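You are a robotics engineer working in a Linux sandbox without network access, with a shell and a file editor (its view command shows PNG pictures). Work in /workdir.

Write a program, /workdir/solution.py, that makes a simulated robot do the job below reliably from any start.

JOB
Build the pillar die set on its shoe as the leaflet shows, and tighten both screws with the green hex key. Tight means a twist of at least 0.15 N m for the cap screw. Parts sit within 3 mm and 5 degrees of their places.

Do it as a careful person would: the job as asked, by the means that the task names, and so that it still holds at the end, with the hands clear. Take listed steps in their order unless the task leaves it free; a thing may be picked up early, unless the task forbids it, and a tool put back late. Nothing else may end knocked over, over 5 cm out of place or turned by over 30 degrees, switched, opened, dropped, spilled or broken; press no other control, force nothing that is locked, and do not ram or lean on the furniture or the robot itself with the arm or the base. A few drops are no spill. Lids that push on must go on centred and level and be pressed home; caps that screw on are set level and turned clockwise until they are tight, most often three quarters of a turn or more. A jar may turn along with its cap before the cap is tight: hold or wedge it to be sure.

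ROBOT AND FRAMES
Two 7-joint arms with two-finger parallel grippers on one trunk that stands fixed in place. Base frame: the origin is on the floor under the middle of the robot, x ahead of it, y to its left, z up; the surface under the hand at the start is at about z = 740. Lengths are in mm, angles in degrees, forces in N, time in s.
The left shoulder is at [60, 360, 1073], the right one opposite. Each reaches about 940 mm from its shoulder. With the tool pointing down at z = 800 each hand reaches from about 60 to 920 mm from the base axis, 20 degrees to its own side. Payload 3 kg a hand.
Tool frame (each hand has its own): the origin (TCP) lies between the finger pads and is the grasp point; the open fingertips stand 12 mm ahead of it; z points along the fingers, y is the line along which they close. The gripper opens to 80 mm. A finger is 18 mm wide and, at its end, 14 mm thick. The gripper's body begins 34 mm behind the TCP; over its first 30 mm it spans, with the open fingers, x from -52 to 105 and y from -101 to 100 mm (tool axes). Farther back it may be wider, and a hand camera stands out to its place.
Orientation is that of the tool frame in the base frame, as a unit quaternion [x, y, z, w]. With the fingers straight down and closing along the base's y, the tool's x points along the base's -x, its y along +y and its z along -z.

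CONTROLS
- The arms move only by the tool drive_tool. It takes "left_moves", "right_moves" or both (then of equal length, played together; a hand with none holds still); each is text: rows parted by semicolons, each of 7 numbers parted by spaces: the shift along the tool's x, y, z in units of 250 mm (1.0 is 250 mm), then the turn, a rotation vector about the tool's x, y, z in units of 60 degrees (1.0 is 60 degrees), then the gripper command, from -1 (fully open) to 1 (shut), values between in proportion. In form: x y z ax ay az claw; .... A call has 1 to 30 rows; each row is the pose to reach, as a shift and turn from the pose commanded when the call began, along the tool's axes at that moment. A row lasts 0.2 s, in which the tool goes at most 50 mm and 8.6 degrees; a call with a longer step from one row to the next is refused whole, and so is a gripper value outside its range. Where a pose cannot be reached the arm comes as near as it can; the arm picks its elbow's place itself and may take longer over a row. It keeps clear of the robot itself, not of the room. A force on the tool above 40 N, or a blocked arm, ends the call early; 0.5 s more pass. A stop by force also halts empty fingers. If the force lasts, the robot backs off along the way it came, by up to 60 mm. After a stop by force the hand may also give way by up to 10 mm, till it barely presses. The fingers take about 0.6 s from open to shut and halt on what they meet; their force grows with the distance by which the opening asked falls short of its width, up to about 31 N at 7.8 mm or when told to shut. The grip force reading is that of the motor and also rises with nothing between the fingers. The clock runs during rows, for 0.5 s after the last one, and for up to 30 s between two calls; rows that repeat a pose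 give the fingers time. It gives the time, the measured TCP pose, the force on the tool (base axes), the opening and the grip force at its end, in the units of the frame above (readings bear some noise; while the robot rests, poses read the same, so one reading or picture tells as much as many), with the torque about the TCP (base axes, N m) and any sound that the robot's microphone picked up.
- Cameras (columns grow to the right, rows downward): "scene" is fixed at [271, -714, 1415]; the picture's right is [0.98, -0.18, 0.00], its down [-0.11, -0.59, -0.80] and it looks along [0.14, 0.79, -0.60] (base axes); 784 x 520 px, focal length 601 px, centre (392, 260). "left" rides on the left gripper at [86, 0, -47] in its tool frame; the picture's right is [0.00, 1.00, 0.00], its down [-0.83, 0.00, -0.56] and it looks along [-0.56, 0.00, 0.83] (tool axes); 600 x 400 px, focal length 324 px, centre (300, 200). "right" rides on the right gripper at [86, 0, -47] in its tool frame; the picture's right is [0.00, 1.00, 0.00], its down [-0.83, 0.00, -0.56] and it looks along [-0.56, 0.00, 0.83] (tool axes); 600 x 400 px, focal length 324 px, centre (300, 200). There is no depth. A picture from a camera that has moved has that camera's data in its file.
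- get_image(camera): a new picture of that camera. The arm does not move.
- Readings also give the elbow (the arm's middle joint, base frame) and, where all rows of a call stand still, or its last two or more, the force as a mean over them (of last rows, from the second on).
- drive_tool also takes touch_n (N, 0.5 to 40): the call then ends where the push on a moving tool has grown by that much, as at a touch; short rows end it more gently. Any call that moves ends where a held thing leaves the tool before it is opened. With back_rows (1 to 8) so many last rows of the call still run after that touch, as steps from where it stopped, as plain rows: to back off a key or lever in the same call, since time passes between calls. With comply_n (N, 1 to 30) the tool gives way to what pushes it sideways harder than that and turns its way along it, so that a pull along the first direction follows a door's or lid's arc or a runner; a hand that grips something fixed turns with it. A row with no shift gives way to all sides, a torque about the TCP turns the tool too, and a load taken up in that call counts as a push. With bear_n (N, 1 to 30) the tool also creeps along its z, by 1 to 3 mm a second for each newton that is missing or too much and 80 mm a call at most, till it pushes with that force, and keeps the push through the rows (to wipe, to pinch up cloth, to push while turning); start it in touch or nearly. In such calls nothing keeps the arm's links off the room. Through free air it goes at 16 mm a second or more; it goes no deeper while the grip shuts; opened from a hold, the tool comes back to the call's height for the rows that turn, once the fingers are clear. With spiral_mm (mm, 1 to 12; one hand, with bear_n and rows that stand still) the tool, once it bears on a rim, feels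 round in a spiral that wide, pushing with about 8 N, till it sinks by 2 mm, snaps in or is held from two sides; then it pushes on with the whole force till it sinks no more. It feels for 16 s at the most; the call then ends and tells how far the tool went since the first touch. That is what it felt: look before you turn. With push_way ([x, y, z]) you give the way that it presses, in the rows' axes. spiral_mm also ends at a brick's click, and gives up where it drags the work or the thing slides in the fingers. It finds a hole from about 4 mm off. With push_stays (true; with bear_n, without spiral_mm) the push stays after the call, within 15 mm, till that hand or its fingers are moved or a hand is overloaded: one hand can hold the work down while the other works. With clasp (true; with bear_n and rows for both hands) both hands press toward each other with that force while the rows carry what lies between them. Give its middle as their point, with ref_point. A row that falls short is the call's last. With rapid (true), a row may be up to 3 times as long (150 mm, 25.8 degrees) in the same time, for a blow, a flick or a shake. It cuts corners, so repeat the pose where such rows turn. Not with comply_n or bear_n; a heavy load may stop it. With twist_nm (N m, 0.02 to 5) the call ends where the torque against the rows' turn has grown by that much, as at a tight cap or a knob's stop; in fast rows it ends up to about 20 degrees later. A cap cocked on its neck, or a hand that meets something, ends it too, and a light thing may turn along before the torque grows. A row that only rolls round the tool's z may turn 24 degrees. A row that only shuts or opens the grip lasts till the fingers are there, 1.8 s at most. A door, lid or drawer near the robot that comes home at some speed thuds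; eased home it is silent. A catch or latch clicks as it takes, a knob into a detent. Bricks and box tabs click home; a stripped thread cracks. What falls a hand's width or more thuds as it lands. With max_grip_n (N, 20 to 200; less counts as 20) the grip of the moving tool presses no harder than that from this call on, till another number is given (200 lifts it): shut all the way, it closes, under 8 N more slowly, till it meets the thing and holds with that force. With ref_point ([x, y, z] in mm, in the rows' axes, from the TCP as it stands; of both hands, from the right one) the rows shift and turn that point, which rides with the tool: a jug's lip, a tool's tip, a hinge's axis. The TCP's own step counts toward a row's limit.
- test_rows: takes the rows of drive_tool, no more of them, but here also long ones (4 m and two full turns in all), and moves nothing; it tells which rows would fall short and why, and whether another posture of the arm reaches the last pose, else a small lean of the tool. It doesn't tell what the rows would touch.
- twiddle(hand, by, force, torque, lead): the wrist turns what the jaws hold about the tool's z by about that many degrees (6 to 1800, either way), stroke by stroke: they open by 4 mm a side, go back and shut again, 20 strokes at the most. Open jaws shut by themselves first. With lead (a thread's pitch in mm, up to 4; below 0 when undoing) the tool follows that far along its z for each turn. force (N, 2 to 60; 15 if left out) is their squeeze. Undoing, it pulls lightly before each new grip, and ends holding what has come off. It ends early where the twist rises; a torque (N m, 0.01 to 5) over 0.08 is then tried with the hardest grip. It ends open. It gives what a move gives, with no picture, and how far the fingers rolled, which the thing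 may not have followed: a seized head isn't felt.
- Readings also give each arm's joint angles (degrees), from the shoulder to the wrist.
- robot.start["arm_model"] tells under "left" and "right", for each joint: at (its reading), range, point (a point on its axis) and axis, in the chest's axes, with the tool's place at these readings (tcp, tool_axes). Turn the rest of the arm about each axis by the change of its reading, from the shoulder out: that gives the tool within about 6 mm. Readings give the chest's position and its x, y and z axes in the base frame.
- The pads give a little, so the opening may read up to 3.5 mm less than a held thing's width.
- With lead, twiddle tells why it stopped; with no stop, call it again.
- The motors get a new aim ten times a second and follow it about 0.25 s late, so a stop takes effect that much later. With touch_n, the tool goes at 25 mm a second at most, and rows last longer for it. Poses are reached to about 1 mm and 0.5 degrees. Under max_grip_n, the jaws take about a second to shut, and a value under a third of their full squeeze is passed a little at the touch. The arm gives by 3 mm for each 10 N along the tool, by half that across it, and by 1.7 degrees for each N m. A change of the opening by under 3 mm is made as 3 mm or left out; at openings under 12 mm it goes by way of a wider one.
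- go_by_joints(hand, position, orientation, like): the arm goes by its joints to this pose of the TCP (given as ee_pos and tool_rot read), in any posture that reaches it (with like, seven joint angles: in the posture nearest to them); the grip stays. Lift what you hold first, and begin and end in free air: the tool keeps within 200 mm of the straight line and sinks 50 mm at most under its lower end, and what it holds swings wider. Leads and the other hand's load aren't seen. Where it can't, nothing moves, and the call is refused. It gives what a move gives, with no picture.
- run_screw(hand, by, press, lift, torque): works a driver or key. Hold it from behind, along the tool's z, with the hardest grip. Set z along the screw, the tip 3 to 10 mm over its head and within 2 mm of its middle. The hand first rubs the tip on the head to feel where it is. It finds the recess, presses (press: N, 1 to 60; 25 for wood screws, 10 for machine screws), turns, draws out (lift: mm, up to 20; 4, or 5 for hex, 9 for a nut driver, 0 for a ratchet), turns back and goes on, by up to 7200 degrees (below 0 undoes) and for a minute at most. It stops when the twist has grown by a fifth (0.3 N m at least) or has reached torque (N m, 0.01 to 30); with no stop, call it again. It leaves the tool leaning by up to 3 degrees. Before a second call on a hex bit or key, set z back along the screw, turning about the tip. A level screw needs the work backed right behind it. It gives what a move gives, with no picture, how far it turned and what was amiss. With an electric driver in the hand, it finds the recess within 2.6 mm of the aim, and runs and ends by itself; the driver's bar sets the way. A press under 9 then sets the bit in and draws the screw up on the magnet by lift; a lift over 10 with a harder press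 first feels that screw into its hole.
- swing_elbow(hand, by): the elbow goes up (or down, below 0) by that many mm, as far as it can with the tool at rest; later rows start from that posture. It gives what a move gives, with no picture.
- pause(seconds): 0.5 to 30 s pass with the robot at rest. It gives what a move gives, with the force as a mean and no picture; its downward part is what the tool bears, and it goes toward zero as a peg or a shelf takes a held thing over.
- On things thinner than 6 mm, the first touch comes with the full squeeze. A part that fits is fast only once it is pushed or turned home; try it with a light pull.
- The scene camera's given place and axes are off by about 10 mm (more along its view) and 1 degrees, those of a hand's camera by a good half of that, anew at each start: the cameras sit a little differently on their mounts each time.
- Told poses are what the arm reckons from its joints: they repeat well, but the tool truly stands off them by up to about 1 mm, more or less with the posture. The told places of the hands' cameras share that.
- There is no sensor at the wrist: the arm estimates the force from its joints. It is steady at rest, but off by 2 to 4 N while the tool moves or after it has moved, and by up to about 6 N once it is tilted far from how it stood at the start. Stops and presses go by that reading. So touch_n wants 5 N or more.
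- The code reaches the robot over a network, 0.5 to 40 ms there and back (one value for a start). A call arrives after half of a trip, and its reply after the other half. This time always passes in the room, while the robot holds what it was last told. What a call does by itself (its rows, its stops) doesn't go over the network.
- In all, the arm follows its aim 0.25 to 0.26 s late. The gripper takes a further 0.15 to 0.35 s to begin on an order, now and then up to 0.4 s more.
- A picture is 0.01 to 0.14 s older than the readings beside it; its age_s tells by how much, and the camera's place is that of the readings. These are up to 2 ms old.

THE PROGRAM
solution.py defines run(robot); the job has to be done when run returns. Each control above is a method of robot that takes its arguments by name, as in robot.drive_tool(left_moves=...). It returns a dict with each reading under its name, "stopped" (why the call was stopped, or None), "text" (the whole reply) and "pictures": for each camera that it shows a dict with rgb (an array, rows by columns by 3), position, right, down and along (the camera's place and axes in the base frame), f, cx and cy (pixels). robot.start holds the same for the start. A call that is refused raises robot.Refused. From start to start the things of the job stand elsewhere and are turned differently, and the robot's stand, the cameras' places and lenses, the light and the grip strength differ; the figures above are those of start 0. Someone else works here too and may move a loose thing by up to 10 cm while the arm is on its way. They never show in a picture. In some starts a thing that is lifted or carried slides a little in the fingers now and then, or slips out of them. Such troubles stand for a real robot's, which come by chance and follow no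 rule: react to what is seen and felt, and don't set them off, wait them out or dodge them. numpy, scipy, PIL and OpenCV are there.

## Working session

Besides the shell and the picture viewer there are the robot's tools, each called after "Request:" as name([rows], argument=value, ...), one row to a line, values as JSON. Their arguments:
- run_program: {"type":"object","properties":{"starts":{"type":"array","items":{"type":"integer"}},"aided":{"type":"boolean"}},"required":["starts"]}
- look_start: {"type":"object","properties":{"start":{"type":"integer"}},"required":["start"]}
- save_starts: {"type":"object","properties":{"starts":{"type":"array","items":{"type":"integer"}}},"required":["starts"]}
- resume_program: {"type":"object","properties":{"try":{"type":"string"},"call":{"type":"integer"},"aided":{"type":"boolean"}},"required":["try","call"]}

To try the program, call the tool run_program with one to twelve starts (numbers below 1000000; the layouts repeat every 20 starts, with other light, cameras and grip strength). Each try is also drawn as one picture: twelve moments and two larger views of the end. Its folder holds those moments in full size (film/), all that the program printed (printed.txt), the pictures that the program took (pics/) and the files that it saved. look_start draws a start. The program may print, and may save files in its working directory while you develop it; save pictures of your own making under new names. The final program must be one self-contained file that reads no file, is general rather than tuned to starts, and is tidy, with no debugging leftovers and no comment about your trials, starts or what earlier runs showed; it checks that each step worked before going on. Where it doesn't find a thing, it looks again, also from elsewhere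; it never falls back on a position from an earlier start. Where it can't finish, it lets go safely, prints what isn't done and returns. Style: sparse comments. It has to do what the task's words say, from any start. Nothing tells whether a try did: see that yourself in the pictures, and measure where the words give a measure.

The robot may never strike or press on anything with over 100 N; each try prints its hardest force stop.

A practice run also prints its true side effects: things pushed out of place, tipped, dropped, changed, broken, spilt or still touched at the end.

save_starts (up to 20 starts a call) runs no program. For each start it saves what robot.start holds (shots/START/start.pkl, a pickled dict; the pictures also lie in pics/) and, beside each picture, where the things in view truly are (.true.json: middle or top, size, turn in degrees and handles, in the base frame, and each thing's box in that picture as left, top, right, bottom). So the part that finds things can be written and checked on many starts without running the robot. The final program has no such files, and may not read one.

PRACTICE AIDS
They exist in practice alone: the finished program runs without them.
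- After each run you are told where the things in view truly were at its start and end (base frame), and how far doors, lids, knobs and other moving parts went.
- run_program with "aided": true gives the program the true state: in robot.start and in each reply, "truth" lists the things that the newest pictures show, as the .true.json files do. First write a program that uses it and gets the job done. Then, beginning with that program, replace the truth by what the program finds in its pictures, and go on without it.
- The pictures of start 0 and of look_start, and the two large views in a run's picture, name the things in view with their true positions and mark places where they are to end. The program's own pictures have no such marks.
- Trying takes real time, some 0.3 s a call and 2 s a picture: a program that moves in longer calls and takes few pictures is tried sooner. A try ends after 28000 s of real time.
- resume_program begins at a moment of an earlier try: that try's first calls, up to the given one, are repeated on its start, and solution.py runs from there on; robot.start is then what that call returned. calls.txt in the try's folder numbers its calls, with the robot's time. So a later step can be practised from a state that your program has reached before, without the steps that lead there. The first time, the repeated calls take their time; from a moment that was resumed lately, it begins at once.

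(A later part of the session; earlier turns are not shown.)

```bash
cd /workdir/dev && cat src/34_find.py src/35_arm.py
```

```text
# ---------------------------------------------------------------- finding parts

BOARD_COLOUR = np.array([96, 115, 136])


def ramp(x, a, b):
    return np.clip((x - a) / (b - a), 0, 1)


def likeness(view, colour):
    """For each pixel, how much it looks like that colour; the board's colour sets the white balance."""
    if colour not in view.maps:
        r, g, b = np.log(cv2.GaussianBlur(view.rgb, (0, 0), 0.8) * view.arm.gain + 10).astype(np.float32).transpose(2, 0, 1)
        rg, gb, light = r - g, g - b, (r + g + b) / 3
        red, tint = ramp(rg - gb, 0.3, 0.55), np.hypot(rg, gb + 0.02)
        dark = np.maximum(ramp(light, 4.1, 3.7) * ramp(tint, 0.3, 0.18), ramp(light, 3.5, 3.2) * ramp(tint, 0.6, 0.4))
        view.maps[colour] = {
            'red': lambda: red,
            'bronze': lambda: ramp(rg + gb + 0.3 * ramp(light, 4.4, 3.6), 0.55, 0.85) * ramp(rg - 0.2 * gb, 0.05, 0.15) * (1 - red),
            'yellow': lambda: ramp(gb - rg, 0.25, 0.45) * ramp(rg, -0.2, -0.08),
            'gold': lambda: ramp(gb - rg, 0.15, 0.35) * ramp(rg, -0.2, -0.08),
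            'blue': lambda: ramp(-rg - gb, 0.55, 0.8),
            'green': lambda: ramp(-rg, 0.3, 0.5) * ramp(gb, 0.1, 0.3),
            'black': lambda: np.maximum(dark, ramp(tint, 0.16, 0.08) * ramp(light, 5.1, 4.6)),
            'steel': lambda: np.maximum(ramp(light, 4.3, 3.9) * ramp(tint + 0.3 * gb, 0.45, 0.3), ramp(np.hypot(0.6 * rg - 0.02, gb), 0.17, 0.1)),
            'white': lambda: ramp(tint, 0.2, 0.12) * ramp(light, 4.5, 4.8),
        }[colour]()
    return view.maps[colour]


def balance(arm, views):
    x, y = np.mgrid[-120:60:6, -280:281:6].reshape(2, -1)
    points = np.c_[x, y, 0 * x][np.abs(y) > 105]
    pixels = [v.sample(v.rgb, v.project(points)[0])[v.shows(points)] for v in views]
    arm.gain = BOARD_COLOUR / np.median(np.vstack(pixels), 0)


def open_pixels(view, things):
    """1 where the view isn't taken up by the fingers or the given things."""
    mask = np.zeros(view.rgb.shape[:2], np.uint8)
    mask[2:-2, 2:-2] = 1
    for shape, T in view.screens + things:
        for s in shape.solids:
            uv, depth = view.project(apply(T, s.corners()))
            if depth.min() > 15:
                cv2.fillConvexPoly(mask, cv2.convexHull(uv.round().astype(np.int32)), 0)
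    return cv2.erode(mask, disc(1.5)).astype(np.float32)


class Search:
    """Looks for parts in some views, given the things that are known to be there."""

    def __init__(self, views, things, relief):
        self.views, self.things, self.relief = views, things, relief
        self.open = {view: open_pixels(view, things) for view in views}

    def mean(self, colour, points, views):
        """The summed likeness at the points over the views, and the number of views that count for each."""
        total, count = 0, 0
        for view in views:
            uv, depth = view.project(points)
            weight = view.sample(self.open[view], uv) * (depth > 20) * np.minimum(300 / depth, 1.5)
            total, count = total + weight * view.sample(likeness(view, colour), uv), count + weight
        return total, count

    def seeds(self, kind, middle, reach):
        cell = 3
        x, y = np.mgrid[-reach[0]:reach[0] + 1:cell, -reach[1]:reach[1] + 1:cell]
        points = np.stack([x + middle[0], y + middle[1], 0.0 * x], -1)
        half = np.sort(np.ptp(kind.shape.corners, axis=0)) / 2
        points[..., 2] = self.relief.at(points) + min(half[0], 9)
        total, count = self.mean(kind.colour, points, self.views)
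        share = (total / (count + 0.4)).astype(np.float32) ** 2
        size = max(np.sqrt(half[1] * half[2]) * 0.55, 4) / cell
        score = cv2.GaussianBlur(share, (0, 0), size) - 0.8 * cv2.GaussianBlur(share, (0, 0), 2.5 * size)
        peaks = np.argwhere((score == cv2.dilate(score, disc(size + 2))) & (score > 0.03))
        return [points[i, j] for i, j in sorted(peaks, key=lambda ij: -score[tuple(ij)])]

    def best_views(self, point, n=5):
        ball = point + 8 * np.vstack([np.eye(3), -np.eye(3)[:2]])
        seen = [(view.shows(ball, self.things, 10).mean() / view.project(point)[1], i) for i, view in enumerate(self.views)]
        return [self.views[i] for share, i in sorted(seen, reverse=True)[:n] if share > 0]

    def coloured(self, kind, flesh, views):
        """The likeness and the weight of the views, summed over each set of a part's inner points."""
        sums = [self.mean(colour, flesh[..., kind.flesh_colours == colour, :], views) for colour in set(kind.flesh_colours)]
        return sum(total.sum(-1) for total, _ in sums), sum(count.sum(-1) for _, count in sums)

    def lay(self, kind, turns, spots, views):
        """Lowers the part, in each of the turns, onto each of its spots; gives the best pose of each turn and its score."""
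        hull = (kind.skin[::max(len(kind.skin) // 70, 1)] @ turns.transpose(0, 2, 1))[:, None] + spots[:, :, None]
        places = spots + Z * (self.relief.at(hull, -2) - hull[..., 2]).max(-1, keepdims=True)
        total, count = self.coloured(kind, (kind.flesh @ turns.transpose(0, 2, 1))[:, None] + places[:, :, None], views)
        doubt = 0.15 * count.max() + 1
        score = (total + 0.4 * doubt) / (count + doubt)
        return places[np.arange(len(turns)), score.argmax(1)], score.max(1)

    def guesses(self, kind, seed, views):
        """Ways in which the part may rest at the seed, flat or leaning on a step; those that fit its colours best."""
        ring = (kind.shape.radius + 10) * np.array([turn(Z, a)[:3, 0] for a in range(0, 360, 15)])
        downhill = -np.minimum(self.relief.at(seed + ring), self.relief.at(seed) + 16) @ unit(ring)
        leans = [np.eye(4)] + [turn(np.cross(Z, downhill), a) for a in (14, 28, 42) if np.linalg.norm(downhill) > 8]
        turns = []
        for rest in kind.rests:
            upright = abs(rest[2, 2]) > 0.999
            yaws = [0] if kind.round and upright else range(0, 180 if upright else 360, 10 if kind.shape.radius > 35 else 15)
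            turns += [(lean @ turn(Z, yaw) @ rest)[:3, :3] for yaw in yaws for lean in leans]
        turns = np.array(turns)
        grid = np.array([(i, j, 0) for i in range(-2, 3) for j in range(-2, 3) if i * i + j * j < 6])
        places, spread = np.tile(seed, (len(turns), 1)), max(kind.shape.radius / 4.5, 4.5)
        for kept in (150, 100, 60):
            places, score = self.lay(kind, turns, places[:, None] + spread * grid, views[:4])
            order = np.argsort(-score)[:kept]
            turns, places, score, spread = turns[order], places[order], score[order], spread / 2.5
        found = []
        for R, place in zip(turns[score > max(0.3, score[0] - 0.22)], places):
            if len(found) < 14 and all(np.dot(misfit(kind, pose(place, R), other), (2, 1)) > 22 for other in found):
                found.append(pose(place, R))
        return found

    def near(self, T):
        return [(BOARD, np.eye(4))] + [(shape, place) for shape, place in self.things
                                       if np.linalg.norm(place[:3, 3] - T[:3, 3]) < shape.radius + 160]

    def merit(self, kind, T, views):
        total, count = self.coloured(kind, apply(T, kind.flesh), views)
        afloat = max(self.relief.headroom(apply(T, kind.skin), 2), -self.relief.headroom(apply(T, kind.skin), -3))
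        self.last = (support(kind.shape, T, views, self.near(T)), total / (count + 8), afloat)  # dev
        return support(kind.shape, T, views, self.near(T)) * ramp(total / (count + 8), 0.1, 0.6) * ramp(afloat, 16, 3)

    def refine(self, kind, T, views, reaches=(6, 5, 4, 3)):
        T = kind.tidy(fit(kind.shape, T, views, stiffness(5, 12), self.near(T), reaches)[0])
        return self.merit(kind, T, views), T

    def polish(self, kind, T, views):
        """Fits again from slightly different poses, and lays the part flat where it seems to lie so."""
        best = self.refine(kind, T, views, (3, 3, 2, 2))
        for _ in range(4):
            T = best[1]
            along = T[:3, 2 if kind.round else 1]
            starts = [T, shifted(T, 3 * along), shifted(T, -3 * along), self.levelled(kind, T, 25)]
            again = max((self.refine(kind, start, views, (4, 3, 3, 2, 2)) for start in starts), key=first)
            best, gain = max(best, again, key=first), again[0] - best[0]
            if gain < 0.02:
                break
        T = self.levelled(kind, best[1], 7)
        T = fit(kind.shape, T, views, stiffness([3, 3, 0.05], [0.05, 0.05, 8]), self.near(T), (3, 2, 2))[0]
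        return max(best, (self.merit(kind, T, views) * 1.1, kind.tidy(T)), key=first)

    def levelled(self, kind, T, within):
        downs = [S[:3, :3] @ -rest[2, :3] for rest in kind.rests for S in kind.symmetries()]
        down = max((T[:3, :3] @ down for down in downs), key=lambda down: -down[2])
        if angle(down, -Z) > within:
            return T
        T = pose(T[:3, 3], swing(down, -Z)[:3, :3] @ T[:3, :3])
        return shifted(T, -Z * self.relief.headroom(apply(T, kind.skin), -3))

    def seated(self, kind, seat, mm=1.0, degrees=1.0):
        """How well the views show the part at a seat that holds it, and its pose there."""
        views = self.best_views(apply(seat, 0.7 * kind.top * Z))
        T = fit(kind.shape, seat, views, stiffness(mm, degrees), self.near(seat), (3, 3, 2, 2))[0]
        return support(kind.shape, T, views, self.near(T)), T

    def absent(self, kind, T):
        views = [v for v in self.views if v.project(T[:3, 3])[1] < 380 and v.shows(apply(T, kind.flesh), self.things, 12).mean() > 0.85]
        if not views:
            return False
        T = fit(kind.shape, T, views, stiffness(1.5, 3), self.near(T), (3, 2))[0]
        return support(kind.shape, T, views, self.near(T)) < 0.27

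    def find(self, kind, middle=(0, 0), reach=(270, 420), hints=()):
        """The best pose for a part of that kind near the middle, and before it its merit, from 0 to 1."""
        best = 0, None
        for seed in [*hints, *self.seeds(kind, middle, reach)[:8]]:
            views = self.best_views(seed[:3, 3] if seed.ndim == 2 else seed)
            if views and best[0] < SURE:
                guesses = [seed] if seed.ndim == 2 else self.guesses(kind, seed, views)
                rough = sorted((self.refine(kind, T, views[:4]) for T in guesses), key=first, reverse=True)
                best = max([best] + [self.polish(kind, T, views) for merit, T in rough[:3] if merit > max(0.22, 0.75 * rough[0][0])],
                           key=first)
        return best


def first(pair):
    return pair[0]


SURE, LIKELY = 0.6, 0.47


def misfit(kind, A, B):
    """How far two placements of a part differ in mm and degrees, its symmetry aside."""
    mm = np.linalg.norm(A[:3, 3] - B[:3, 3])
    if kind.round:
        degrees = angle(A[:3, 2], B[:3, 2])
        return mm, min(degrees, 180 - degrees) if kind.reversible else degrees
    return mm, min(gap(A @ S, B)[1] for S in kind.symmetries())
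# ---------------------------------------------------------------- one arm

class Arm:
    """Moves one arm and takes its pictures. Poses are in the bench frame, as this arm reckons it."""

    def __init__(self, robot, side):
        self.robot, self.side = robot, side
        self.sign = 1 if side == 'left' else -1
        self.linkage = Linkage(robot.start['arm_model'][side], pose(robot.start['chest position']))
        self.bench = pose([0, 0, TABLE_HEIGHT - TABLE])
        self.claw, self.load, self.parked, self.bound_for = -1.0, None, False, []
        self.read(robot.start)
        self.told_lens = inv(self.told) @ camera_pose(robot.start['pictures'][side])
        self.lens, self.gain = self.told_lens, np.ones(3)

    def read(self, reply):
        position, rotation, joints, force, self.width = (
            reply[f'{self.side}_{key}'] for key in ('ee_pos', 'tool_rot', 'joint angles', 'force', 'width'))
        self.told = pose(position, Rotation.from_quat(rotation).as_matrix())
        self.joints, self.force = np.array(joints), np.array(force) @ self.bench[:3, :3]
        note(self.side, 't', reply['t'], 'at', self.tool[:3, 3], 'F', self.force, 'w', self.width, 'q', self.joints.round(), reply['stopped'] or '')  # dev
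        return reply

    @property
    def tool(self):
        return inv(self.bench) @ self.told

    def balls(self, joints=None):
        return apply(inv(self.bench), self.linkage.balls(self.joints if joints is None else joints))

    def postures(self, T):
        return self.linkage.postures(self.bench @ T)

    def gripper(self):
        return [(HAND, self.tool)] + [(FINGER, self.tool @ F) for F in finger_poses(self.width)]

    def rows(self, rows, **options):
        text = ';'.join(' '.join(f'{v:.5f}' for v in row) for row in rows)
        return self.read(self.robot.drive_tool(**{self.side + '_moves': text}, **options))

    def move(self, goal, step=40.0, **options):
        """Goes straight to the goal in rows of step mm; gives the reason where it was stopped."""
        while True:
            d = twist_between(np.eye(4), inv(self.tool) @ goal)
            d[3:] = np.degrees(d[3:])
            n = int(np.ceil(max(np.linalg.norm(d[:3]) / step, np.linalg.norm(d[3:]) / 8, 1)))
            shares = np.arange(1, min(n, 29) + 1) / n
            rows = [[*d[:3] * s / 250, *d[3:] * s / 60, self.claw] for s in [*shares, shares[-1]]]
            stopped = self.rows(rows, **options)['stopped']
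            if stopped or n < 30 or gap(self.tool, goal)[0] > np.linalg.norm(d[:3]) - step:
                return stopped

    def shift(self, d, step=40.0, **options):
        return self.move(shifted(self.tool, d), step, **options)

    def settle(self, goal, within=0.35):
        for _ in range(4):
            mm, degrees = gap(self.tool, goal)
            if mm < within and degrees < 0.4 or self.move(goal, 15):
                break

    def go(self, goal, joints):
        T = self.bench @ goal
        return self.read(self.robot.go_by_joints(
            hand=self.side, position=T[:3, 3].tolist(), like=np.asarray(joints).tolist(),
            orientation=Rotation.from_matrix(T[:3, :3]).as_quat().tolist()))['stopped']

    def jaws(self, width, **options):
        self.claw = float(np.clip(1 - width / 40, -1, 1))
        self.rows([[0] * 6 + [self.claw]], **options)

    def rest(self, seconds=0.5):
        self.read(self.robot.pause(seconds=seconds))

    def view(self, screens=()):
        self.rest()
        picture = self.robot.get_image(camera=self.side)['pictures'][self.side]
        self.told = camera_pose(picture) @ inv(self.told_lens)
        view = View(picture, self.tool @ self.lens, self.gripper()[1:] + list(screens))
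        view.arm, view.told = self, self.told
        keep(view, picture)  # dev
        return view

    def aimed(self, target, distance, yaw, pitch):
        """The tool pose that puts the target in the middle of the picture."""
        R = turn(Z, yaw) @ turn(Y, pitch) @ DOWN
        return shifted(R, target - apply(R @ self.lens, distance * Z))
```

```bash
cd /workdir/dev && cat src/40_cell.py src/42_board.py
```

```text
# ---------------------------------------------------------------- both arms in the room

class Trouble(Exception):
    """Something went wrong that another try may mend."""


class Lost(Exception):
    """The job can't go on."""


def raised(T, level):
    return shifted(T, max(level - T[2, 3], 0) * Z)


def nearest(postures, joints, within=70):
    distance = np.linalg.norm(postures - joints, axis=1)
    return postures[distance.argmin()] if len(postures) and distance.min() < within else None


def between(a, b):
    return np.linspace(a, b, int(np.abs(a - b).max() / 2.5) + 2)


class Cell:
    """Moves the arms clear of each other and of what is on the table."""

    def __init__(self, robot):
        self.robot = robot
        self.arms = Arm(robot, 'left'), Arm(robot, 'right')
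        self.relief = Relief([(Shape(block(2000, 2000, TABLE, 130), step=500), np.eye(4))])

    def other(self, arm):
        return self.arms[arm is self.arms[0]]

    def spacing(self, arm, joints):
        other = self.other(arm)
        theirs = other.balls(np.array([other.joints, *other.bound_for]))
        apart = np.linalg.norm(arm.balls(joints)[..., None, None, :] - theirs, axis=-1)
        return (apart - arm.linkage.ball_radius[:, None, None] - other.linkage.ball_radius).min((-1, -2, -3))

    def links_clear(self, arm, joints):
        links = np.flatnonzero((arm.linkage.ball_link >= 4) & (arm.linkage.ball_link <= 6))
        return self.relief.headroom(arm.balls(joints)[..., links, :] - np.outer(arm.linkage.ball_radius[links], 0.8 * Z), 30) > 0

    def posture(self, arm, T, beside=False, moving=1.0):
        """The easiest joint angles for that pose and their cost; beside keeps off the other arm as it stands."""
        q = arm.postures(T)
        cost = arm.linkage.strain(q) + moving * np.abs(q - arm.joints).max(1, initial=0) / 150
        q, cost = q[np.argsort(cost)[:16]], np.sort(cost)[:16]
        if len(q):
            cost = np.where(self.links_clear(arm, q), cost, np.inf)
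            if beside:
                cost = np.where(self.spacing(arm, q) > 20, cost, np.inf)
        return (q[cost.argmin()], cost.min()) if len(q) and cost.min() < 100 else (None, np.inf)

    def path_clear(self, arm, path):
        points = np.vstack([HAND_SKIN[::5]] + [apply(F, FINGER.corners) for F in finger_poses(arm.width)]
                           + ([apply(arm.load.in_hand, arm.load.kind.skin[::3])] if arm.load else []))
        tools = inv(arm.bench) @ arm.linkage.tool_poses(path)
        points = points @ tools[:, :3, :3].transpose(0, 2, 1) + tools[:, None, :3, 3]
        return self.relief.headroom(points, 20).min() > 18 and self.links_clear(arm, path).all()

    def route(self, arm, goal, joints):
        for level in (-np.inf, *range(80, 440, 25)):
            start, end = raised(arm.tool, level), raised(goal, level)
            first, last = nearest(arm.postures(start), arm.joints), nearest(arm.postures(end), joints)
            if first is not None and last is not None and self.path_clear(arm, between(first, last)):
                whole = np.vstack([between(arm.joints, first), between(first, last), between(last, joints)])
                return start, end, last, self.spacing(arm, whole).min()

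    def travel(self, arm, goal, joints=None, down=True):
        """Takes the tool through free air to above the goal, and down to it."""
        joints = self.posture(arm, goal)[0] if joints is None else joints
        route = self.route(arm, goal, joints) if joints is not None else None
        if route is None:
            raise Trouble(f'the {arm.side} arm has no way there')
        start, end, last, spacing = route
        note('travel', arm.side, goal[:3, 3], 'level', start[2, 3].round(), end[2, 3].round(), 'spacing', spacing.round(), joints.round())  # dev
        if spacing < 10:
            self.park(self.other(arm))
        arm.parked = False
        stopped = gap(arm.tool, start)[0] > 2 and arm.move(start)
        for last_try in (False, True):
            try:
                stopped = stopped or arm.go(end, last)
                break
            except self.robot.Refused as refusal:
                note('refused', refusal)  # dev
                if last_try or self.other(arm).parked:
                    raise Trouble(f'the {arm.side} arm has no way there') from refusal
                self.park(self.other(arm))
        if stopped or down and gap(arm.tool, goal)[0] > 2 and arm.move(goal, 30):
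            arm.shift(40 * Z)
            raise Trouble(f'the {arm.side} arm was stopped on its way')

    def park(self, arm):
        if not arm.parked:
            arm.parked = True
            self.travel(arm, inv(arm.bench) @ shifted(DOWN, [400, 560 * arm.sign, 1080]))
            arm.parked = True

    def vantages(self, arm, points, distance, earlier=(), things=(), beside=False, pitches=(-20, 0, 16, 32)):
        """Poses from which the arm's camera sees the points, unlike the earlier views; the best first."""
        target, options = points.mean(0), []
        for yaw, pitch in itertools.product(range(-180, 180, 20), pitches):
            T = arm.aimed(target, distance, yaw, pitch)
            camera = T @ arm.lens
            if self.relief.headroom(apply(T, np.vstack([HAND_SKIN[::5], [[0, -54, 12], [0, 54, 12]]])), 20) < 20:
                continue
            joints, cost = self.posture(arm, T, beside)
            if joints is not None:
                hidden = np.zeros(len(points), bool)
                for shape, place in things:
                    hidden |= shape.hides(apply(inv(place), camera[:3, 3]), apply(inv(place), points))
                cost += 12 * hidden.mean() + 0.3 * (pitch < 0)
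                cost += sum(4 * np.exp(-(angle(v.eye - target, camera[:3, 3] - target) / 28) ** 2)
                            + 2 * np.exp(-(gap(v.camera, camera)[1] / 55) ** 2) for v in earlier)
                options.append((cost, T, joints))
        return sorted(options, key=lambda option: option[0])

    def look(self, arm, points, distance, earlier=(), things=(), beside=False, **options):
        for _, T, joints in self.vantages(arm, points, distance, earlier, things, beside, **options)[:6]:
            route = self.route(arm, T, joints)
            if route is None or beside and route[3] < 10:
                continue
            try:
                self.travel(arm, T, joints)
            except Trouble:
                continue
            return [arm.view(self.other(arm).gripper())]
        return []
# ---------------------------------------------------------------- finding the board, calibrating the cameras

def board_in(view):
    """The board's pose in a view from high above, or None."""
    cell, n = 4, 150
    x, y = np.mgrid[-n:n + 1, -n:n + 1] * cell
    points = np.stack([x, y, 0 * x], -1) + view.on_level(view.centre, 0)
    rgb = np.log(view.sample(view.rgb, view.project(points)[0]) + 8)
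    seen = view.shows(points.reshape(-1, 3)).reshape(x.shape)
    blue = rgb[..., 2] - rgb[..., 0]
    blue = np.clip(blue - np.mean(np.percentile(blue[seen], [15, 92])), -0.3, 0.3).astype(np.float32) * seen
    guesses = []
    for yaw in range(-90, 90, 3):
        local = np.abs(apply(turn(Z, -yaw), np.stack([x, y, 0 * x], -1)[55:-55, 55:-55])[..., :2]) - BOARD_HALF
        inside, around = local.max(-1) < 0, np.abs(local.max(-1) - 20) < 20
        response = cv2.filter2D(blue, -1, (inside / inside.sum() - around / around.sum()).astype(np.float32))
        guesses.append((response.max(), yaw, points.reshape(-1, 3)[response.argmax()]))
    _, yaw, middle = max(guesses, key=lambda guess: guess[0])
    fits = [fit_landmark(view, shifted(turn(Z, yaw + flip), middle))[0] for flip in (0, 180)]
    best = max(fits, key=lambda T: support(LANDMARK, T, [view]))
    note('board', yaw, middle, best[:3, 3], [support(LANDMARK, T, [view]) for T in fits])  # dev
    if support(LANDMARK, best, [view]) > 0.4:
        return shifted(turn(Z, heading(best[:3, 0])), best[:3, 3] * [1, 1, 0])


def fit_landmark(view, T):
    fits = (fit(LANDMARK, slide(LANDMARK, T, view, 30), [view], stiffness(20, 3), reaches=(10, 8, 6, 5, 4, 3, 3, 2, 2)),
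            fit(LANDMARK, T, [view], stiffness(20, 3), reaches=(3, 3, 2, 2, 2)))
    return max(fits, key=lambda found: support(LANDMARK, found[0], [view]))


def find_board(cell):
    for arm, x, y in zip(itertools.cycle(cell.arms), (540, 540, 680, 680, 480, 480), (20, -80, 200, -250, 300, -350)):
        cell.park(cell.other(arm))
        for view in cell.look(arm, np.array([[x, y, 0.0]]), 520, pitches=(24, 32)):
            board = board_in(view)
            if board is not None:
                for each in cell.arms:
                    each.bench = each.bench @ board
                return view
    raise Lost('the board was not found')


def calibrate(arm, views):
    """Finds where the arm's camera truly sits and where the board lies, and corrects the views."""
    fits = [(v, *fit_landmark(v, np.eye(4))) for v in views]
    fits = [(v.told, inv(v.camera) @ T, H) for v, T, H in fits if support(LANDMARK, T, [v]) > 0.45]
    if len(fits) < 3:
        return False
    weights = [np.linalg.cholesky(np.linalg.inv(np.linalg.inv(H + 1e-9 * np.eye(6)) + np.linalg.inv(stiffness(0.3, 0.05)))).T
               for _, _, H in fits]

    def unpack(x):
        return arm.told_lens @ nudged(np.eye(4), x[:6]), nudged(arm.bench, x[6:])

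    def misses(x):
        lens, bench = unpack(x)
        each = [W @ twist_between(np.eye(4), inv(bench) @ told @ lens @ seen) for (told, seen, _), W in zip(fits, weights)]
        return np.r_[np.ravel(each), (bench[2, 3] - TABLE_HEIGHT + TABLE) / 0.4, np.degrees(bench[:2, 2]) / 0.3,
                     x[:3] / 8, np.degrees(x[3:6])]

    result = least_squares(misses, np.zeros(12), x_scale=np.repeat([1, 0.01, 1, 0.01], 3), loss='soft_l1', f_scale=2)
    arm.lens, arm.bench = unpack(result.x)
    note('calibrated', arm.side, len(fits), 'of', len(views), result.x[:6] * [1, 1, 1, 57.3, 57.3, 57.3], 'bench', arm.bench[:3, 3], Rotation.from_matrix(arm.bench[:3, :3]).as_rotvec(degrees=True), 'rms', np.sqrt(np.mean(result.fun ** 2)).round(2))  # dev
    for v in views:
        v.relocate()
    return True
```

```bash
cd /workdir/dev && cat src/44_scene.py src/46_plan.py; cat hooks.py build.py fake.py lib.py; ls src
```

```text
# ---------------------------------------------------------------- what is known of the table

LEAFLET = Shape(block(6, 450, 0, 335), step=100)
RACKS = Shape(*BOARD.solids[1:], step=4)
RACK_SEATS = {DOWEL: [pose([RACK_X, y, 23.5]) for y in (143, 177)], PILLAR: [pose([RACK_X, y, 57]) for y in (217, 262)],
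              KEY: [shifted(turn(Z, 90), [RACK_X, KEY_Y, 66])]}


def leaflet_in(search):
    """The leaflet's pose, by the white edge on which it stands."""
    x, y = np.mgrid[100:460:4, -520:521:4]
    total, count = search.mean('white', np.stack([x, y, 0 * x + TABLE], -1), search.views)
    white, guesses = (total / (count + 0.3)).astype(np.float32), []
    u, v = np.mgrid[-160:161:4, -240:241:4]
    for yaw in range(-36, 37, 2):
        behind, along, _ = apply(turn(Z, -yaw), np.stack([u, v, 0 * u], -1)).transpose(2, 0, 1)
        edge = np.sign(behind) * (np.abs(behind) < 20) * (np.abs(along) < 210)
        response = cv2.filter2D(white, -1, (2 * edge / np.abs(edge).sum()).astype(np.float32), borderType=cv2.BORDER_CONSTANT) * (x > 140)
        guesses.append((response.max(), shifted(turn(Z, yaw), [x.flat[response.argmax()] - 6, y.flat[response.argmax()], TABLE])))
    contrast, foot = max(guesses, key=first)
    note('leaflet', contrast, foot[:3, 3], heading(foot[:3, 0]))  # dev
    return [(LEAFLET, foot @ turn(Y, 33))] if contrast > 0.25 else []


class Scene:
    """Keeps track of the parts, and looks for those whose place isn't known."""

    def __init__(self, cell):
        self.cell = cell
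        self.shoe = pose([*SHOE_AT, 0])
        self.leaflet = []
        self.parts = [Part(kind) for kind in (KEY, PILLAR, PILLAR, DOWEL, DOWEL, TOP_PLATE, SPRING, SPRING, BRIDGE, BUSH, BUSH,
                                              SHANK_PLATE, DIE_PLATE, PUNCH, SCREW, SCREW, BUTTON)]

    def assembly(self, without=None):
        return [(SHOE, self.shoe)] + [(p.kind.shape, p.pose) for p in self.parts if p.fitted and p is not without]

    def things(self, without=None):
        loose = [(p.kind.shape, p.pose) for p in self.parts if p.pose is not None and not p.fitted and p is not without]
        return [(RACKS, np.eye(4)), (NEST, np.eye(4))] + self.leaflet + self.assembly(without) + loose

    def relief(self, without=None):
        return Relief([(BOARD, np.eye(4))] + self.things(without))

    def update(self):
        self.cell.relief = self.relief()

    def search(self, views, part):
        return Search(views, self.things(part), self.relief(part))

    def survey(self, arm, calibrating=False):
        """Pictures of the arm's half of the table."""
        self.cell.park(self.cell.other(arm))
        views = []
        for pitch in (32, 0, 8, -8, 16) if calibrating else (16,):
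            views += self.cell.look(arm, np.array([[-10.0, 0, 10]]), 290, views, pitches=(pitch,))
        if calibrating and not calibrate(arm, views):
            raise Trouble(f'the {arm.side} camera could not be calibrated')
        outer = []
        for x, y in ((-100, 140), (70, 150), (60, 280), (-100, 280)):
            outer += self.cell.look(arm, np.array([[x, y * arm.sign, 10.0]]), 310, outer, pitches=(0, 16, 32))
        if calibrating:
            calibrate(arm, views + outer)
            balance(arm, views + outer)
        return views + outer

    def set_up(self):
        overview = find_board(self.cell)
        views = self.survey(self.cell.arms[0], True) + self.survey(self.cell.arms[1], True)
        overview.relocate()
        self.leaflet = leaflet_in(Search(views + [overview], self.things(), None))
        self.shoe = fit(SHOE, self.shoe, views, stiffness([2, 2, 0.01], [0.01, 0.01, 1]), [(NEST, np.eye(4))], (3, 2, 2))[0]
        for part in self.parts:
            self.spot(part, views)
        self.update()

    def spot(self, part, views, middle=(0, 0), reach=(270, 420)):
        """Looks for a loose part in the views, first where it should be; tells whether it is there."""
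        search = self.search(views, part)
        taken = [p.pose for p in self.parts if p is not part and p.pose is not None]
        for seat in RACK_SEATS.get(part.kind, ()):
            if all(gap(seat, T)[0] > 8 for T in taken) and (np.abs(seat[:2, 3] - middle) <= reach).all():
                merit, T = search.seated(part.kind, seat)
                if merit > LIKELY:
                    note('racked', part.kind.name, round(merit, 2), T[:3, 3], angle(T[:3, 2], Z).round(1))  # dev
                    part.pose = T
                    return True
        merit, T = search.find(part.kind, middle, reach, [] if part.pose is None else [part.pose])
        note('spot', part.kind.name, round(merit, 2), None if T is None else (T[:3, 3], angle(T[:3, 2], Z).round(1)), [v.index for v in views])  # dev
        part.pose = T if merit > LIKELY else None
        return part.pose is not None

    def close_views(self, point, distance, count, arm=None):
        arm = arm or self.cell.arms[int(point[1] + self.cell.arms[0].bench[1, 3] < 0)]
        points, views = point + 12 * np.vstack([np.eye(3), -np.eye(3)[:2]]), []
        for _ in range(count):
            views += self.cell.look(arm, points, distance, views, self.things(), pitches=(0, 16, 32))
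        return views

    def hunt(self, part, near=None):
        """Looks for a lost part: near where it was, then all over, then round the table's rim."""
        part.pose = None
        self.update()
        views = []
        if near is not None:
            views = self.close_views(np.r_[near[:2], 10], 300, 3)
            self.spot(part, views, near[:2], (180, 180))
        for arm in sorted(self.cell.arms, key=lambda arm: near is not None and arm.sign * near[1] < 0):
            if part.pose is None:
                views += self.survey(arm)
                self.review(views)
                self.spot(part, views)
        for x, y in ((-120, 430), (100, 430), (-120, -430), (100, -430), (190, 0), (-170, 0), (0, 580), (0, -580)):
            if part.pose is None:
                self.spot(part, self.close_views(np.array([x, y, 0.0]), 330, 2), (x, y), (200, 200))
        self.update()
        if part.pose is None:
            raise Lost(f'the {part.kind.name} was not found')

    def review(self, views, without=None):
        """Looks again for the loose parts that the views should show and don't."""
        for part in self.parts:
            if part.pose is not None and not part.fitted and part is not without:
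                search = Search(views, self.things(part), None)
                if search.absent(part.kind, part.pose):
                    note('absent', part.kind.name, part.pose[:3, 3])  # dev
                    part.last = part.pose[:3, 3]
                    self.spot(part, views, part.last[:2], (130, 130))
        self.update()
# ---------------------------------------------------------------- choosing grips

ACROSS, ALONG, AXIAL = turn(Z, 90) @ DOWN, DOWN, turn(X, 90) @ DOWN

# Where the pads may take a part: the way they close, the middle between them, the width, a cost.
SITES = {
    DOWEL: [(ALONG, z * Z, 10, 0) for z in (17, 11, 0)],
    PILLAR: [(ALONG, z * Z, 16, 0) for z in (46, 34, 18, 0)],
    DIE_PLATE: [(ACROSS, y * Y, 52, abs(y) / 12) for y in (0, -16, 16)] + [(AXIAL, 18 * X, 12, 3)],
    BUTTON: [(ALONG, z * Z, 21.6, 0) for z in (6, 0)] + [(AXIAL, 0 * Z, 20, 3)],
    BRIDGE: [(ACROSS, [0, y, 5.6], 28, abs(y) / 20) for y in (0, -14, 14, -27, 27)] + [(ALONG, 5.6 * Z, 76, 1.5)]
            + [(AXIAL, y * Y, 18, 3) for y in (-27, 27)],
    SPRING: [(ALONG, z * Z, 30, 0) for z in (19, 12, 0)] + [(AXIAL, 0 * Z, 50, 3)],
    BUSH: [(ALONG, z * Z, 23.6, 0) for z in (10, 4)] + [(ALONG, -12.5 * Z, 30.5, 1.5), (AXIAL, 0 * Z, 30, 3)],
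    TOP_PLATE: [(ACROSS, y * Y, 52, abs(y) / 8) for y in (0, -16, 16)] + [(AXIAL, 18 * X, 14, 3)],
    PUNCH: [(ALONG, 18.2 * Z, 17.8, 0), (ALONG, 0 * Z, 11.6, 0.5), (ALONG, -8 * Z, 11.6, 1), (AXIAL, 0 * Z, 45, 3)],
    SHANK_PLATE: [(ACROSS, [0, y, -12], 30, abs(y) / 14) for y in (0, -20, 20)] + [(ALONG, -12 * Z, 76, 2.5)]
                 + [(way, 9 * Z, 20, 1.5) for way in (ACROSS, ALONG)],
    SCREW: [(ALONG, 10 * Z, 12.9, 0), (ALONG, -6 * Z, 7.2, 2), (AXIAL, 0 * Z, 28, 3)],
    KEY: [(ACROSS, 42.4 * Z, 16, 0)],
}
PAD = np.array([(x, 0, z) for x in np.arange(-8.5, 9) for z in np.arange(-7.5, 12)])
FINGERTIPS = FINGER_SKIN[FINGER_SKIN[:, 2] > -35]


@dataclass
class Grip:
    tool: np.ndarray
    width: float
    cost: float


@dataclass
class Reach:
    """A way for an arm to stand at a part: the tool's pose, the part's, the joints, and how far the jaws may open."""
    cost: float
    tool: np.ndarray = None
    part: np.ndarray = None
    joints: np.ndarray = None
    opening: float = 0


@dataclass
class Plan:
    cost: float
    arm: Arm = None
    grip: Grip = None
    pick: Reach = None
    place: Reach = None


def fingers_at(width):
    return np.vstack([apply(F, FINGERTIPS) for F in finger_poses(width)])


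def spread(poses, points):
    return points @ poses[:, :3, :3].transpose(0, 2, 1) + poses[:, None, :3, 3]


@functools.cache
def grips(kind):
    found = []
    for way, point, width, cost in SITES[kind]:
        for roll, (x, z) in itertools.product(range(-180, 180, 6), ((0, 2), (0, 6.5), (0, 9), (-5, 5), (5, 5), (-6, 8), (6, 8))):
            T = shifted(way, point) @ turn(Y, roll) @ pose([-x, 0, -z])
            distances = np.array([kind.shape.distance(apply(T @ F, PAD)) for F in finger_poses(width)]).max(0)
            touch = PAD[distances < max(distances.min(), 0) + 0.12]
            span = np.linalg.norm(np.ptp(touch, axis=0)) if distances.min() < 0.8 else 0
            if (span > 5.5 and kind.shape.distance(apply(T, fingers_at(width))).min() > -0.6
                    and kind.shape.distance(apply(T, HAND_SKIN[HAND_SKIN[:, 2] > -115])).min() > 4):
                lever = np.linalg.norm(apply(T, touch.mean(0)) - kind.weight_at)
                found.append(Grip(T, width, cost + 14 / span + abs(touch[:, 0].mean()) / 8 + 0.2 * lever / span))
    return found


def tilt_cost(tools):
    tilt, slant = np.degrees(np.arccos(np.clip(-tools[..., 2, 2], -1, 1))), np.degrees(np.arcsin(np.abs(tools[..., 2, 1]).clip(0, 1)))
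    return np.where((tilt < 62) & (slant < 32), (tilt / 36) ** 2 + (slant / 20) ** 2, np.inf)


def crowding(relief, tools, width):
    """For each tool pose, a cost for how little room the gripper has there, and the jaws' opening."""
    cost, openings, left = np.full(len(tools), np.inf), np.zeros(len(tools)), np.arange(len(tools))
    for penalty, play, margin in ((3.5, 2.5, 1), (1.2, 4, 2), (0, 7, 4)):
        opening = min(width + 2 * play, 80)
        for points, beside, above in ((fingers_at(opening), margin, 1.2), (HAND_SKIN, margin + 5, margin + 2), (fingers_at(width), 1, 1.2)):
            left = left[relief.headroom(spread(tools[left], points), beside) > above]
        cost[left], openings[left] = penalty, opening
    return cost, openings


def reaches(cell, arms, relief, places, extra, grip, weight, bound):
    """For each arm the cheapest way to hold the grip with the part at one of the places."""
    tools = places @ grip.tool
    cost = extra + weight * tilt_cost(tools)
    some = np.flatnonzero(cost < bound)
    penalty, openings = crowding(relief, tools[some], grip.width)
    cost, best = cost[some] + penalty, {arm: Reach(bound) for arm in arms}
    for k, arm in itertools.product(np.argsort(cost)[:40], arms):
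        if cost[k] + 0.3 < best[arm].cost:
            joints, strain = cell.posture(arm, tools[some[k]], moving=0.3)
            if cost[k] + strain < best[arm].cost and nearest(arm.postures(raised(tools[some[k]], 200)), joints) is not None:
                best[arm] = Reach(cost[k] + strain, tools[some[k]], places[some[k]], joints, openings[k])
    return best


def plan_move(cell, relief, part, places, extra, bound=16, weight=1.3):
    """The cheapest grip that takes the part to one of the places, each of which has an extra cost."""
    starts = part.pose @ part.kind.symmetries()
    floors = [(g.cost + tilt_cost(starts @ g.tool).min(), (extra + weight * tilt_cost(places @ g.tool)).min(), g) for g in grips(part.kind)]
    best = Plan(bound)
    for to_pick, to_place, grip in sorted(floors, key=lambda floor: floor[0] + floor[1]):
        if to_pick + to_place + 0.8 > best.cost:
            break
        picks = reaches(cell, cell.arms, relief, starts, grip.cost, grip, 1, best.cost - to_place - 0.4)
        arms = [arm for arm in cell.arms if picks[arm].tool is not None]
        if arms:
            for arm, place in reaches(cell, arms, relief, places, extra, grip, weight, best.cost - min(picks[a].cost for a in arms)).items():
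                if place.tool is not None and picks[arm].cost + place.cost < best.cost:
                    best = Plan(picks[arm].cost + place.cost, arm, grip, picks[arm], place)
    return best if best.arm else None


def free_spots(relief, near, count=5):
    """Level places on the board with the most room round them."""
    flat = (relief.height == 0).astype(np.uint8)
    room = cv2.distanceTransform((relief.height <= 0).astype(np.uint8), cv2.DIST_L2, 5)
    x, y = np.mgrid[:flat.shape[0], :flat.shape[1]] + relief.ORIGIN[:, None, None]
    worth = (np.minimum(room, 70) - np.hypot(x - near[0], y - near[1]) / 25) * (cv2.distanceTransform(flat, cv2.DIST_L2, 5) > 42)
    spots = []
    while len(spots) < count and worth.max() > 0:
        spots.append(np.array([x.flat[worth.argmax()], y.flat[worth.argmax()], 0.0]))
        worth[np.hypot(x - spots[-1][0], y - spots[-1][1]) < 35] = 0
    return spots


def resting_places(kind, rest, spots):
    """Poses in which the part may be let go so that it comes to that rest, and their costs."""
    corners, weight = apply(rest, kind.shape.corners), apply(rest, kind.weight_at)
    foot = corners[corners[:, 2] < corners[:, 2].min() + 0.3] - weight
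    places, extra = [], []
    for axis, side in ((Y, foot[:, 0].max()), (-Y, -foot[:, 0].min()), (X, -foot[:, 1].min()), (-X, foot[:, 1].max())):
        for lean in (0, 6, 12, 18)[int(bool(places)):]:
            if lean <= max(0.45 * np.degrees(np.arctan2(side, -foot[0, 2])), 0):
                for (k, spot), yaw in itertools.product(enumerate(spots), range(0, 360, 30)):
                    T = turn(Z, yaw) @ turn(axis, lean) @ rest
                    places.append(shifted(T, spot - Z * apply(T, kind.shape.corners)[:, 2].min()))
                    extra.append(lean / 8 + k / 6)
    return np.array(places).reshape(-1, 4, 4), np.array(extra)
import pickle as _pickle, time as _time, traceback as _tb
np.set_printoptions(precision=2, suppress=True, linewidth=250)
_LOG = None
_VIEWS = []
_T0 = _time.time()
def note(*a):
    global _LOG
    if OFFLINE:
        if VERBOSE: print(*a)
        return
    if _LOG is None: _LOG = open('log.txt', 'a', buffering=1)
    print('%6.1f' % (_time.time() - _T0), *a, file=_LOG)
def keep(view, picture):
    view.index = len(_VIEWS); _VIEWS.append(0)
    note('picture', view.index, view.arm.side)
    if not OFFLINE:
        with open('views.pkl', 'ab') as f:
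            _pickle.dump(dict(index=view.index, side=view.arm.side, picture={**picture, 'rgb': cv2.imencode('.png', np.asarray(picture['rgb'], 'u1'))[1]}, told=view.told, bench=view.arm.bench, lens=view.arm.lens, gain=view.arm.gain, width=view.arm.width, screens=[T for _, T in view.screens]), f)
def dump(name, obj):
    if not OFFLINE: _pickle.dump(obj, open(name, 'wb'))
OFFLINE = False
VERBOSE = False
import glob,sys,os,re
d=os.path.dirname(os.path.abspath(__file__))
files=sorted(glob.glob(d+'/src/*.py'))
src='\n\n\n'.join(open(f).read().strip('\n') for f in files)+'\n'
if len(sys.argv)>1 and sys.argv[1]=='final':
    src=''.join(l for l in src.splitlines(True) if not l.rstrip().endswith('# dev'))
else:
    src+='\n\n'+open(d+'/hooks.py').read()
    for extra in sys.argv[1:]: src+='\n\n'+open(extra).read()
compile(src,'solution.py','exec')
open(d+'/../solution.py','w').write(src)
print(src.count('\n'),'lines')
from lib import *
import lib
class FakeRobot:
    class Refused(Exception): pass
    def __init__(s,n): s.start=pickle.load(open(f'../shots/{n%20}/start.pkl','rb'))
def offline_scene(run):
    n=int(run.split('start')[1]);cell=Cell(FakeRobot(n));vs=load_views(run)
    for arm in cell.arms:
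        L=[v for v in vs if v.arm.side==arm.side];arm.lens,arm.bench=L[0].arm.lens,L[0].arm.bench
        for v in L:v.arm=arm
        balance(arm,L)
    sc=Scene(cell)
    f=f'/tmp/scene_{run}.pkl'
    if os.path.exists(f):
        sc.leaflet,P=pickle.load(open(f,'rb'));sc.leaflet=[(LEAFLET,T) for T in sc.leaflet]
        for p,T in zip(sc.parts,P):p.pose=T
    else:
        sc.leaflet=leaflet_in(Search(vs,sc.things(),None))
        for p in sc.parts: sc.spot(p,vs[1:])
        pickle.dump(([T for _,T in sc.leaflet],[p.pose for p in sc.parts]),open(f,'wb'))
    sc.update();return sc,vs
if __name__=='__main__':
    lib.VERBOSE=True
    for r in sys.argv[1:]: offline_scene('009_start'+r)
import glob,os,pickle,json,sys,time
_d=os.path.dirname(os.path.abspath(__file__))
for _f in sorted(glob.glob(_d+'/src/*.py'))+[_d+'/hooks.py']: exec(compile(open(_f).read(),_f,'exec'))
OFFLINE=True
def tool_of(r,h): return pose(r[h+'_ee_pos'],Rotation.from_quat(r[h+'_tool_rot']).as_matrix())
def draw(view,things,scale=2,crop=None,others=(),rot=True):
    im=cv2.resize(view.rgb.astype('u1'),None,fx=scale,fy=scale,interpolation=cv2.INTER_CUBIC)
    for sh,T in things:
        P,uv,n,l,k=view.trace(sh,T,others)
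        for u,kk in zip(uv,k):
            cv2.circle(im,tuple(np.round(((u+0.5)*scale-0.5)*16).astype(int)),10,[(0,255,0),(255,0,255),(255,255,0)][kk],-1,cv2.LINE_AA,4)
    if crop is not None:
        c,r=crop;c=(np.array(c)*scale).astype(int);r=int(r*scale)
        im=cv2.copyMakeBorder(im,r,r,r,r,cv2.BORDER_CONSTANT);c=np.clip(c,0,np.array(im.shape[1::-1])-2*r)
        im=im[c[1]:c[1]+2*r,c[0]:c[0]+2*r]
    return np.ascontiguousarray(im[::-1,::-1]) if rot else im
def sheet(ims,cols,out='/tmp/m.png'):
    h=max(i.shape[0] for i in ims);w=max(i.shape[1] for i in ims)
    W=np.zeros((h*((len(ims)+cols-1)//cols),w*cols,3),'u1')
    for k,i in enumerate(ims): W[k//cols*h:k//cols*h+i.shape[0],k%cols*w:k%cols*w+i.shape[1]]=i
    cv2.imwrite(out,W[...,::-1])
def label(im,t,y=14):
    cv2.putText(im,t,(3,y),0,.45,(0,0,0),3);cv2.putText(im,t,(3,y),0,.45,(255,255,255),1);return im
np.set_printoptions(precision=2,suppress=True,linewidth=200)
class FakeArm:
    pass
def load_views(run,recal=True):
    d=_d+'/../runs/'+run;out=[];cal=pickle.load(open(d+'/cal.pkl','rb')) if recal and os.path.exists(d+'/cal.pkl') else None
    arms={}
    with open(d+'/views.pkl','rb') as f:
        while True:
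            try: r=pickle.load(f)
            except EOFError: break
            pic=dict(r['picture']);pic['rgb']=cv2.imdecode(pic['rgb'],1)
            lens,bench=cal[r['side']][:2] if cal else (r['lens'],r['bench'])
            tool=inv(bench)@r['told']
            scr=[(FINGER,tool@F) for F in finger_poses(r['width'])]
            ch=inv(bench)@r['bench']
            scr+=[(s,ch@T) for s,T in zip((HAND,FINGER,FINGER),(r['screens'][-3:] if len(r['screens'])>3 else []) if len(r['screens'])<7 else r['screens'][2:5])]
            v=View(pic,tool@lens,scr);a=arms.setdefault(r['side'],FakeArm());a.side=r['side'];a.lens=lens;a.bench=bench;a.gain=r['gain']
            v.arm=a;v.told=r['told'];v.index=r['index'];v.tool=tool;out.append(v)
    return out
def truth_of(layout):
    T={}
    for f in glob.glob(_d+f'/../shots/{layout%20}/pics/*.true.json'):
        for t in json.load(open(f))['things']: T[(t['name'],tuple(t['centre']))]=t
    o=np.array(max((t for t in T.values() if t['name']=='guide pillar'),key=lambda t:t['centre'][1])['centre'])-[102,262,57]
    return [(t['name'],np.array(t['centre'])-o,t['tilt'],t['yaw']) for t in T.values()]
00_head.py
10_shapes.py
12_bench.py
14_kinds.py
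20_view.py
30_kin.py
32_relief.py
34_find.py
35_arm.py
40_cell.py
42_board.py
44_scene.py
46_plan.py
```

View /workdir/start0/pics/000_scene.png

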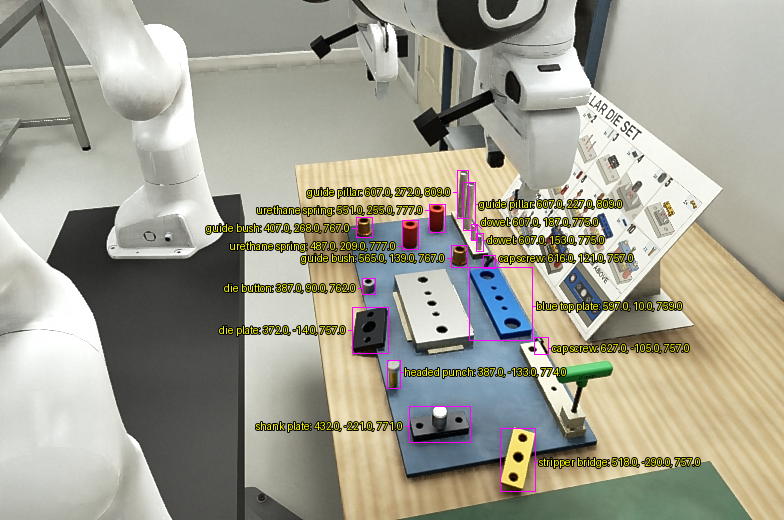

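```bash
cd /workdir && ls . runs start0 start0/pics; cat shots/0/pics/000_scene.true.json | head -c 3500; cat dev/t_survey.py
```

```text
.:
dev
pics
runs
shots
solution.py
start0

runs:
002_start0
003_start0
004_start0
005_start9
006_start20
006_start21
006_start23
006_start26
006_start28
006_start29
007_start0
008_start32
008_start34
009_start40
009_start41
009_start43
009_start46
009_start48
009_start50
009_start53
009_start55
009_start56
009_start59

start0:
pics

start0/pics:
000_left.json
000_left.png
000_right.json
000_right.png
000_scene.json
000_scene.png
{"time_s": 0.0, "things": [{"name": "guide pillar", "centre": [607.0, 272.0, 809.0], "size": [16.0, 16.0, 112.0], "yaw": -90.0, "tilt": 0, "foot_top_z": [753.0, 865.0], "box": [457, 170, 468, 218]}, {"name": "dowel", "centre": [607.0, 187.0, 775.0], "size": [10.0, 10.0, 45.0], "yaw": -90.0, "tilt": 0, "foot_top_z": [753.0, 798.0], "box": [471, 224, 477, 240]}, {"name": "urethane spring", "centre": [551.0, 255.0, 777.0], "size": [30.0, 30.0, 50.0], "yaw": -169.0, "tilt": 0, "foot_top_z": [752.0, 802.0], "box": [429, 204, 445, 232]}, {"name": "guide bush", "centre": [407.0, 268.0, 767.0], "size": [31.0, 31.0, 30.0], "yaw": -123.0, "tilt": 0, "foot_top_z": [752.0, 782.0], "box": [356, 217, 372, 237]}, {"name": "guide pillar", "centre": [607.0, 227.0, 809.0], "size": [16.0, 16.0, 112.0], "yaw": -90.0, "tilt": 0, "foot_top_z": [753.0, 865.0], "box": [463, 182, 475, 230]}, {"name": "dowel", "centre": [607.0, 153.0, 775.0], "size": [10.0, 10.0, 45.0], "yaw": -90.0, "tilt": 0, "foot_top_z": [753.0, 798.0], "box": [476, 233, 483, 251]}, {"name": "urethane spring", "centre": [487.0, 209.0, 777.0], "size": [30.0, 30.0, 50.0], "yaw": 63.0, "tilt": 0, "foot_top_z": [752.0, 802.0], "box": [402, 220, 418, 249]}, {"name": "guide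 bush", "centre": [565.0, 139.0, 767.0], "size": [31.0, 31.0, 30.0], "yaw": -100.0, "tilt": 0, "foot_top_z": [752.0, 782.0], "box": [451, 245, 467, 267]}, {"name": "die plate", "centre": [372.0, -14.0, 757.0], "size": [78.0, 52.0, 12.0], "yaw": -104.0, "tilt": 20, "foot_top_z": [740.0, 775.0], "box": [352, 307, 388, 353]}, {"name": "die button", "centre": [387.0, 90.0, 762.0], "size": [22.0, 22.0, 20.0], "yaw": 75.0, "tilt": 0, "foot_top_z": [752.0, 772.0], "box": [362, 278, 375, 294]}, {"name": "stripper bridge", "centre": [518.0, -290.0, 757.0], "size": [76.0, 28.0, 18.0], "yaw": 58.0, "tilt": 13, "foot_top_z": [740.0, 774.0], "box": [500, 428, 535, 491]}, {"name": "blue top plate", "centre": [597.0, 10.0, 759.0], "size": [168.0, 52.0, 14.0], "yaw": -90.0, "tilt": 0, "foot_top_z": [752.0, 766.0], "box": [469, 267, 532, 340]}, {"name": "headed punch", "centre": [387.0, -133.0, 774.0], "size": [18.0, 18.0, 45.0], "yaw": -57.0, "tilt": 0, "foot_top_z": [752.0, 797.0], "box": [387, 360, 400, 388]}, {"name": "shank plate", "centre": [432.0, -221.0, 771.0], "size": [76.0, 30.0, 38.0], "yaw": -1.0, "tilt": 0, "foot_top_z": [752.0, 790.0], "box": [409, 406, 470, 442]}, {"name": "cap screw", "centre": [616.0, 121.0, 757.0], "size": [13.0, 13.0, 28.0], "yaw": -75.0, "tilt": 81, "foot_top_z": [747.0, 767.0], "box": [483, 255, 495, 268]}, {"name": "cap screw", "centre": [627.0, -105.0, 757.0], "size": [13.0, 13.0, 28.0], "yaw": -142.0, "tilt": 81, "foot_top_z": [747.0, 767.0], "box": [534, 337, 548, 354]}]}def run(robot):
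    cell = Cell(robot)
    try:
        find_board(cell)
        for arm in cell.arms:
            cell.park(cell.other(arm))
            views = []
            for pitch in (32, 0, 8, -8, 16):
                v = cell.look(arm, np.array([[-10.0, 0, 10]]), 290, views, pitches=(pitch,))
                if v: views.append(v)
            calibrate(arm, views)
            side = []
            for x, y in ((-90, 140), (70, 150), (60, 280), (-90, 280)):
                v = cell.look(arm, np.array([[x, y * arm.sign, 10.0]]), 310, side, pitches=(0, 16, 32))
                if v: side.append(v)
            calibrate(arm, views + side)
        dump('cal.pkl', {a.side: (a.lens, a.bench) for a in cell.arms})
    except Exception:
        note(_tb.format_exc()); print('FAILED')
```

```bash
cd /workdir && ls runs/002_start0/pics runs/003_start0/pics runs/004_start0/pics | grep -v json | tr '\n' ' '; ls /tmp/*.png | head -50; cat dev/mont.py
```

```text
runs/002_start0/pics: 000_left.png 000_right.png 000_scene.png 003_left.png 005_left.png 008_left.png 010_left.png 012_left.png 014_left.png 017_left.png 020_left.png  runs/003_start0/pics: 000_left.png 000_right.png 000_scene.png 003_left.png 006_left.png 008_left.png 010_left.png 014_left.png 016_left.png 019_left.png 021_left.png 023_left.png 025_left.png 029_left.png 031_left.png 035_right.png 037_right.png 039_right.png 043_right.png 045_right.png 049_right.png 051_right.png  runs/004_start0/pics: 000_left.png 000_right.png 000_scene.png 003_left.png 006_left.png 008_left.png 011_left.png 013_left.png 014_right.png 017_left.png /tmp/m.png
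/tmp/m55.png
import sys,glob
from PIL import Image, ImageDraw
def mont(files,out,cols=3,rot=True,scale=1.0):
    ims=[Image.open(f).convert('RGB') for f in files]
    w=int(600*scale);h=int(400*scale)
    W=Image.new('RGB',(w*cols,h*((len(ims)+cols-1)//cols)))
    for i,(im,f) in enumerate(zip(ims,files)):
        if rot and 'scene' not in f: im=im.rotate(180)
        im=im.resize((w,h),Image.LANCZOS)
        ImageDraw.Draw(im).text((3,3),f.split('/')[-1],fill=(255,0,255))
        W.paste(im,((i%cols)*w,(i//cols)*h))
    W.save(out)
if __name__=='__main__':
    d=sys.argv[1]; a=int(sys.argv[2]); b=int(sys.argv[3])
    fs=sorted(f for f in glob.glob(d+'/pics/*.png') if not f.split('/')[-1].startswith('000'))
    print(len(fs))
    mont(fs[a:b],sys.argv[4] if len(sys.argv)>4 else '/tmp/m.png',cols=int(sys.argv[5]) if len(sys.argv)>5 else 3, scale=float(sys.argv[6]) if len(sys.argv)>6 else 1)
```

```bash
cd /workdir && python3 dev/mont.py runs/002_start0 0 9 /tmp/m.png 3 0.6
```

```text
8
```

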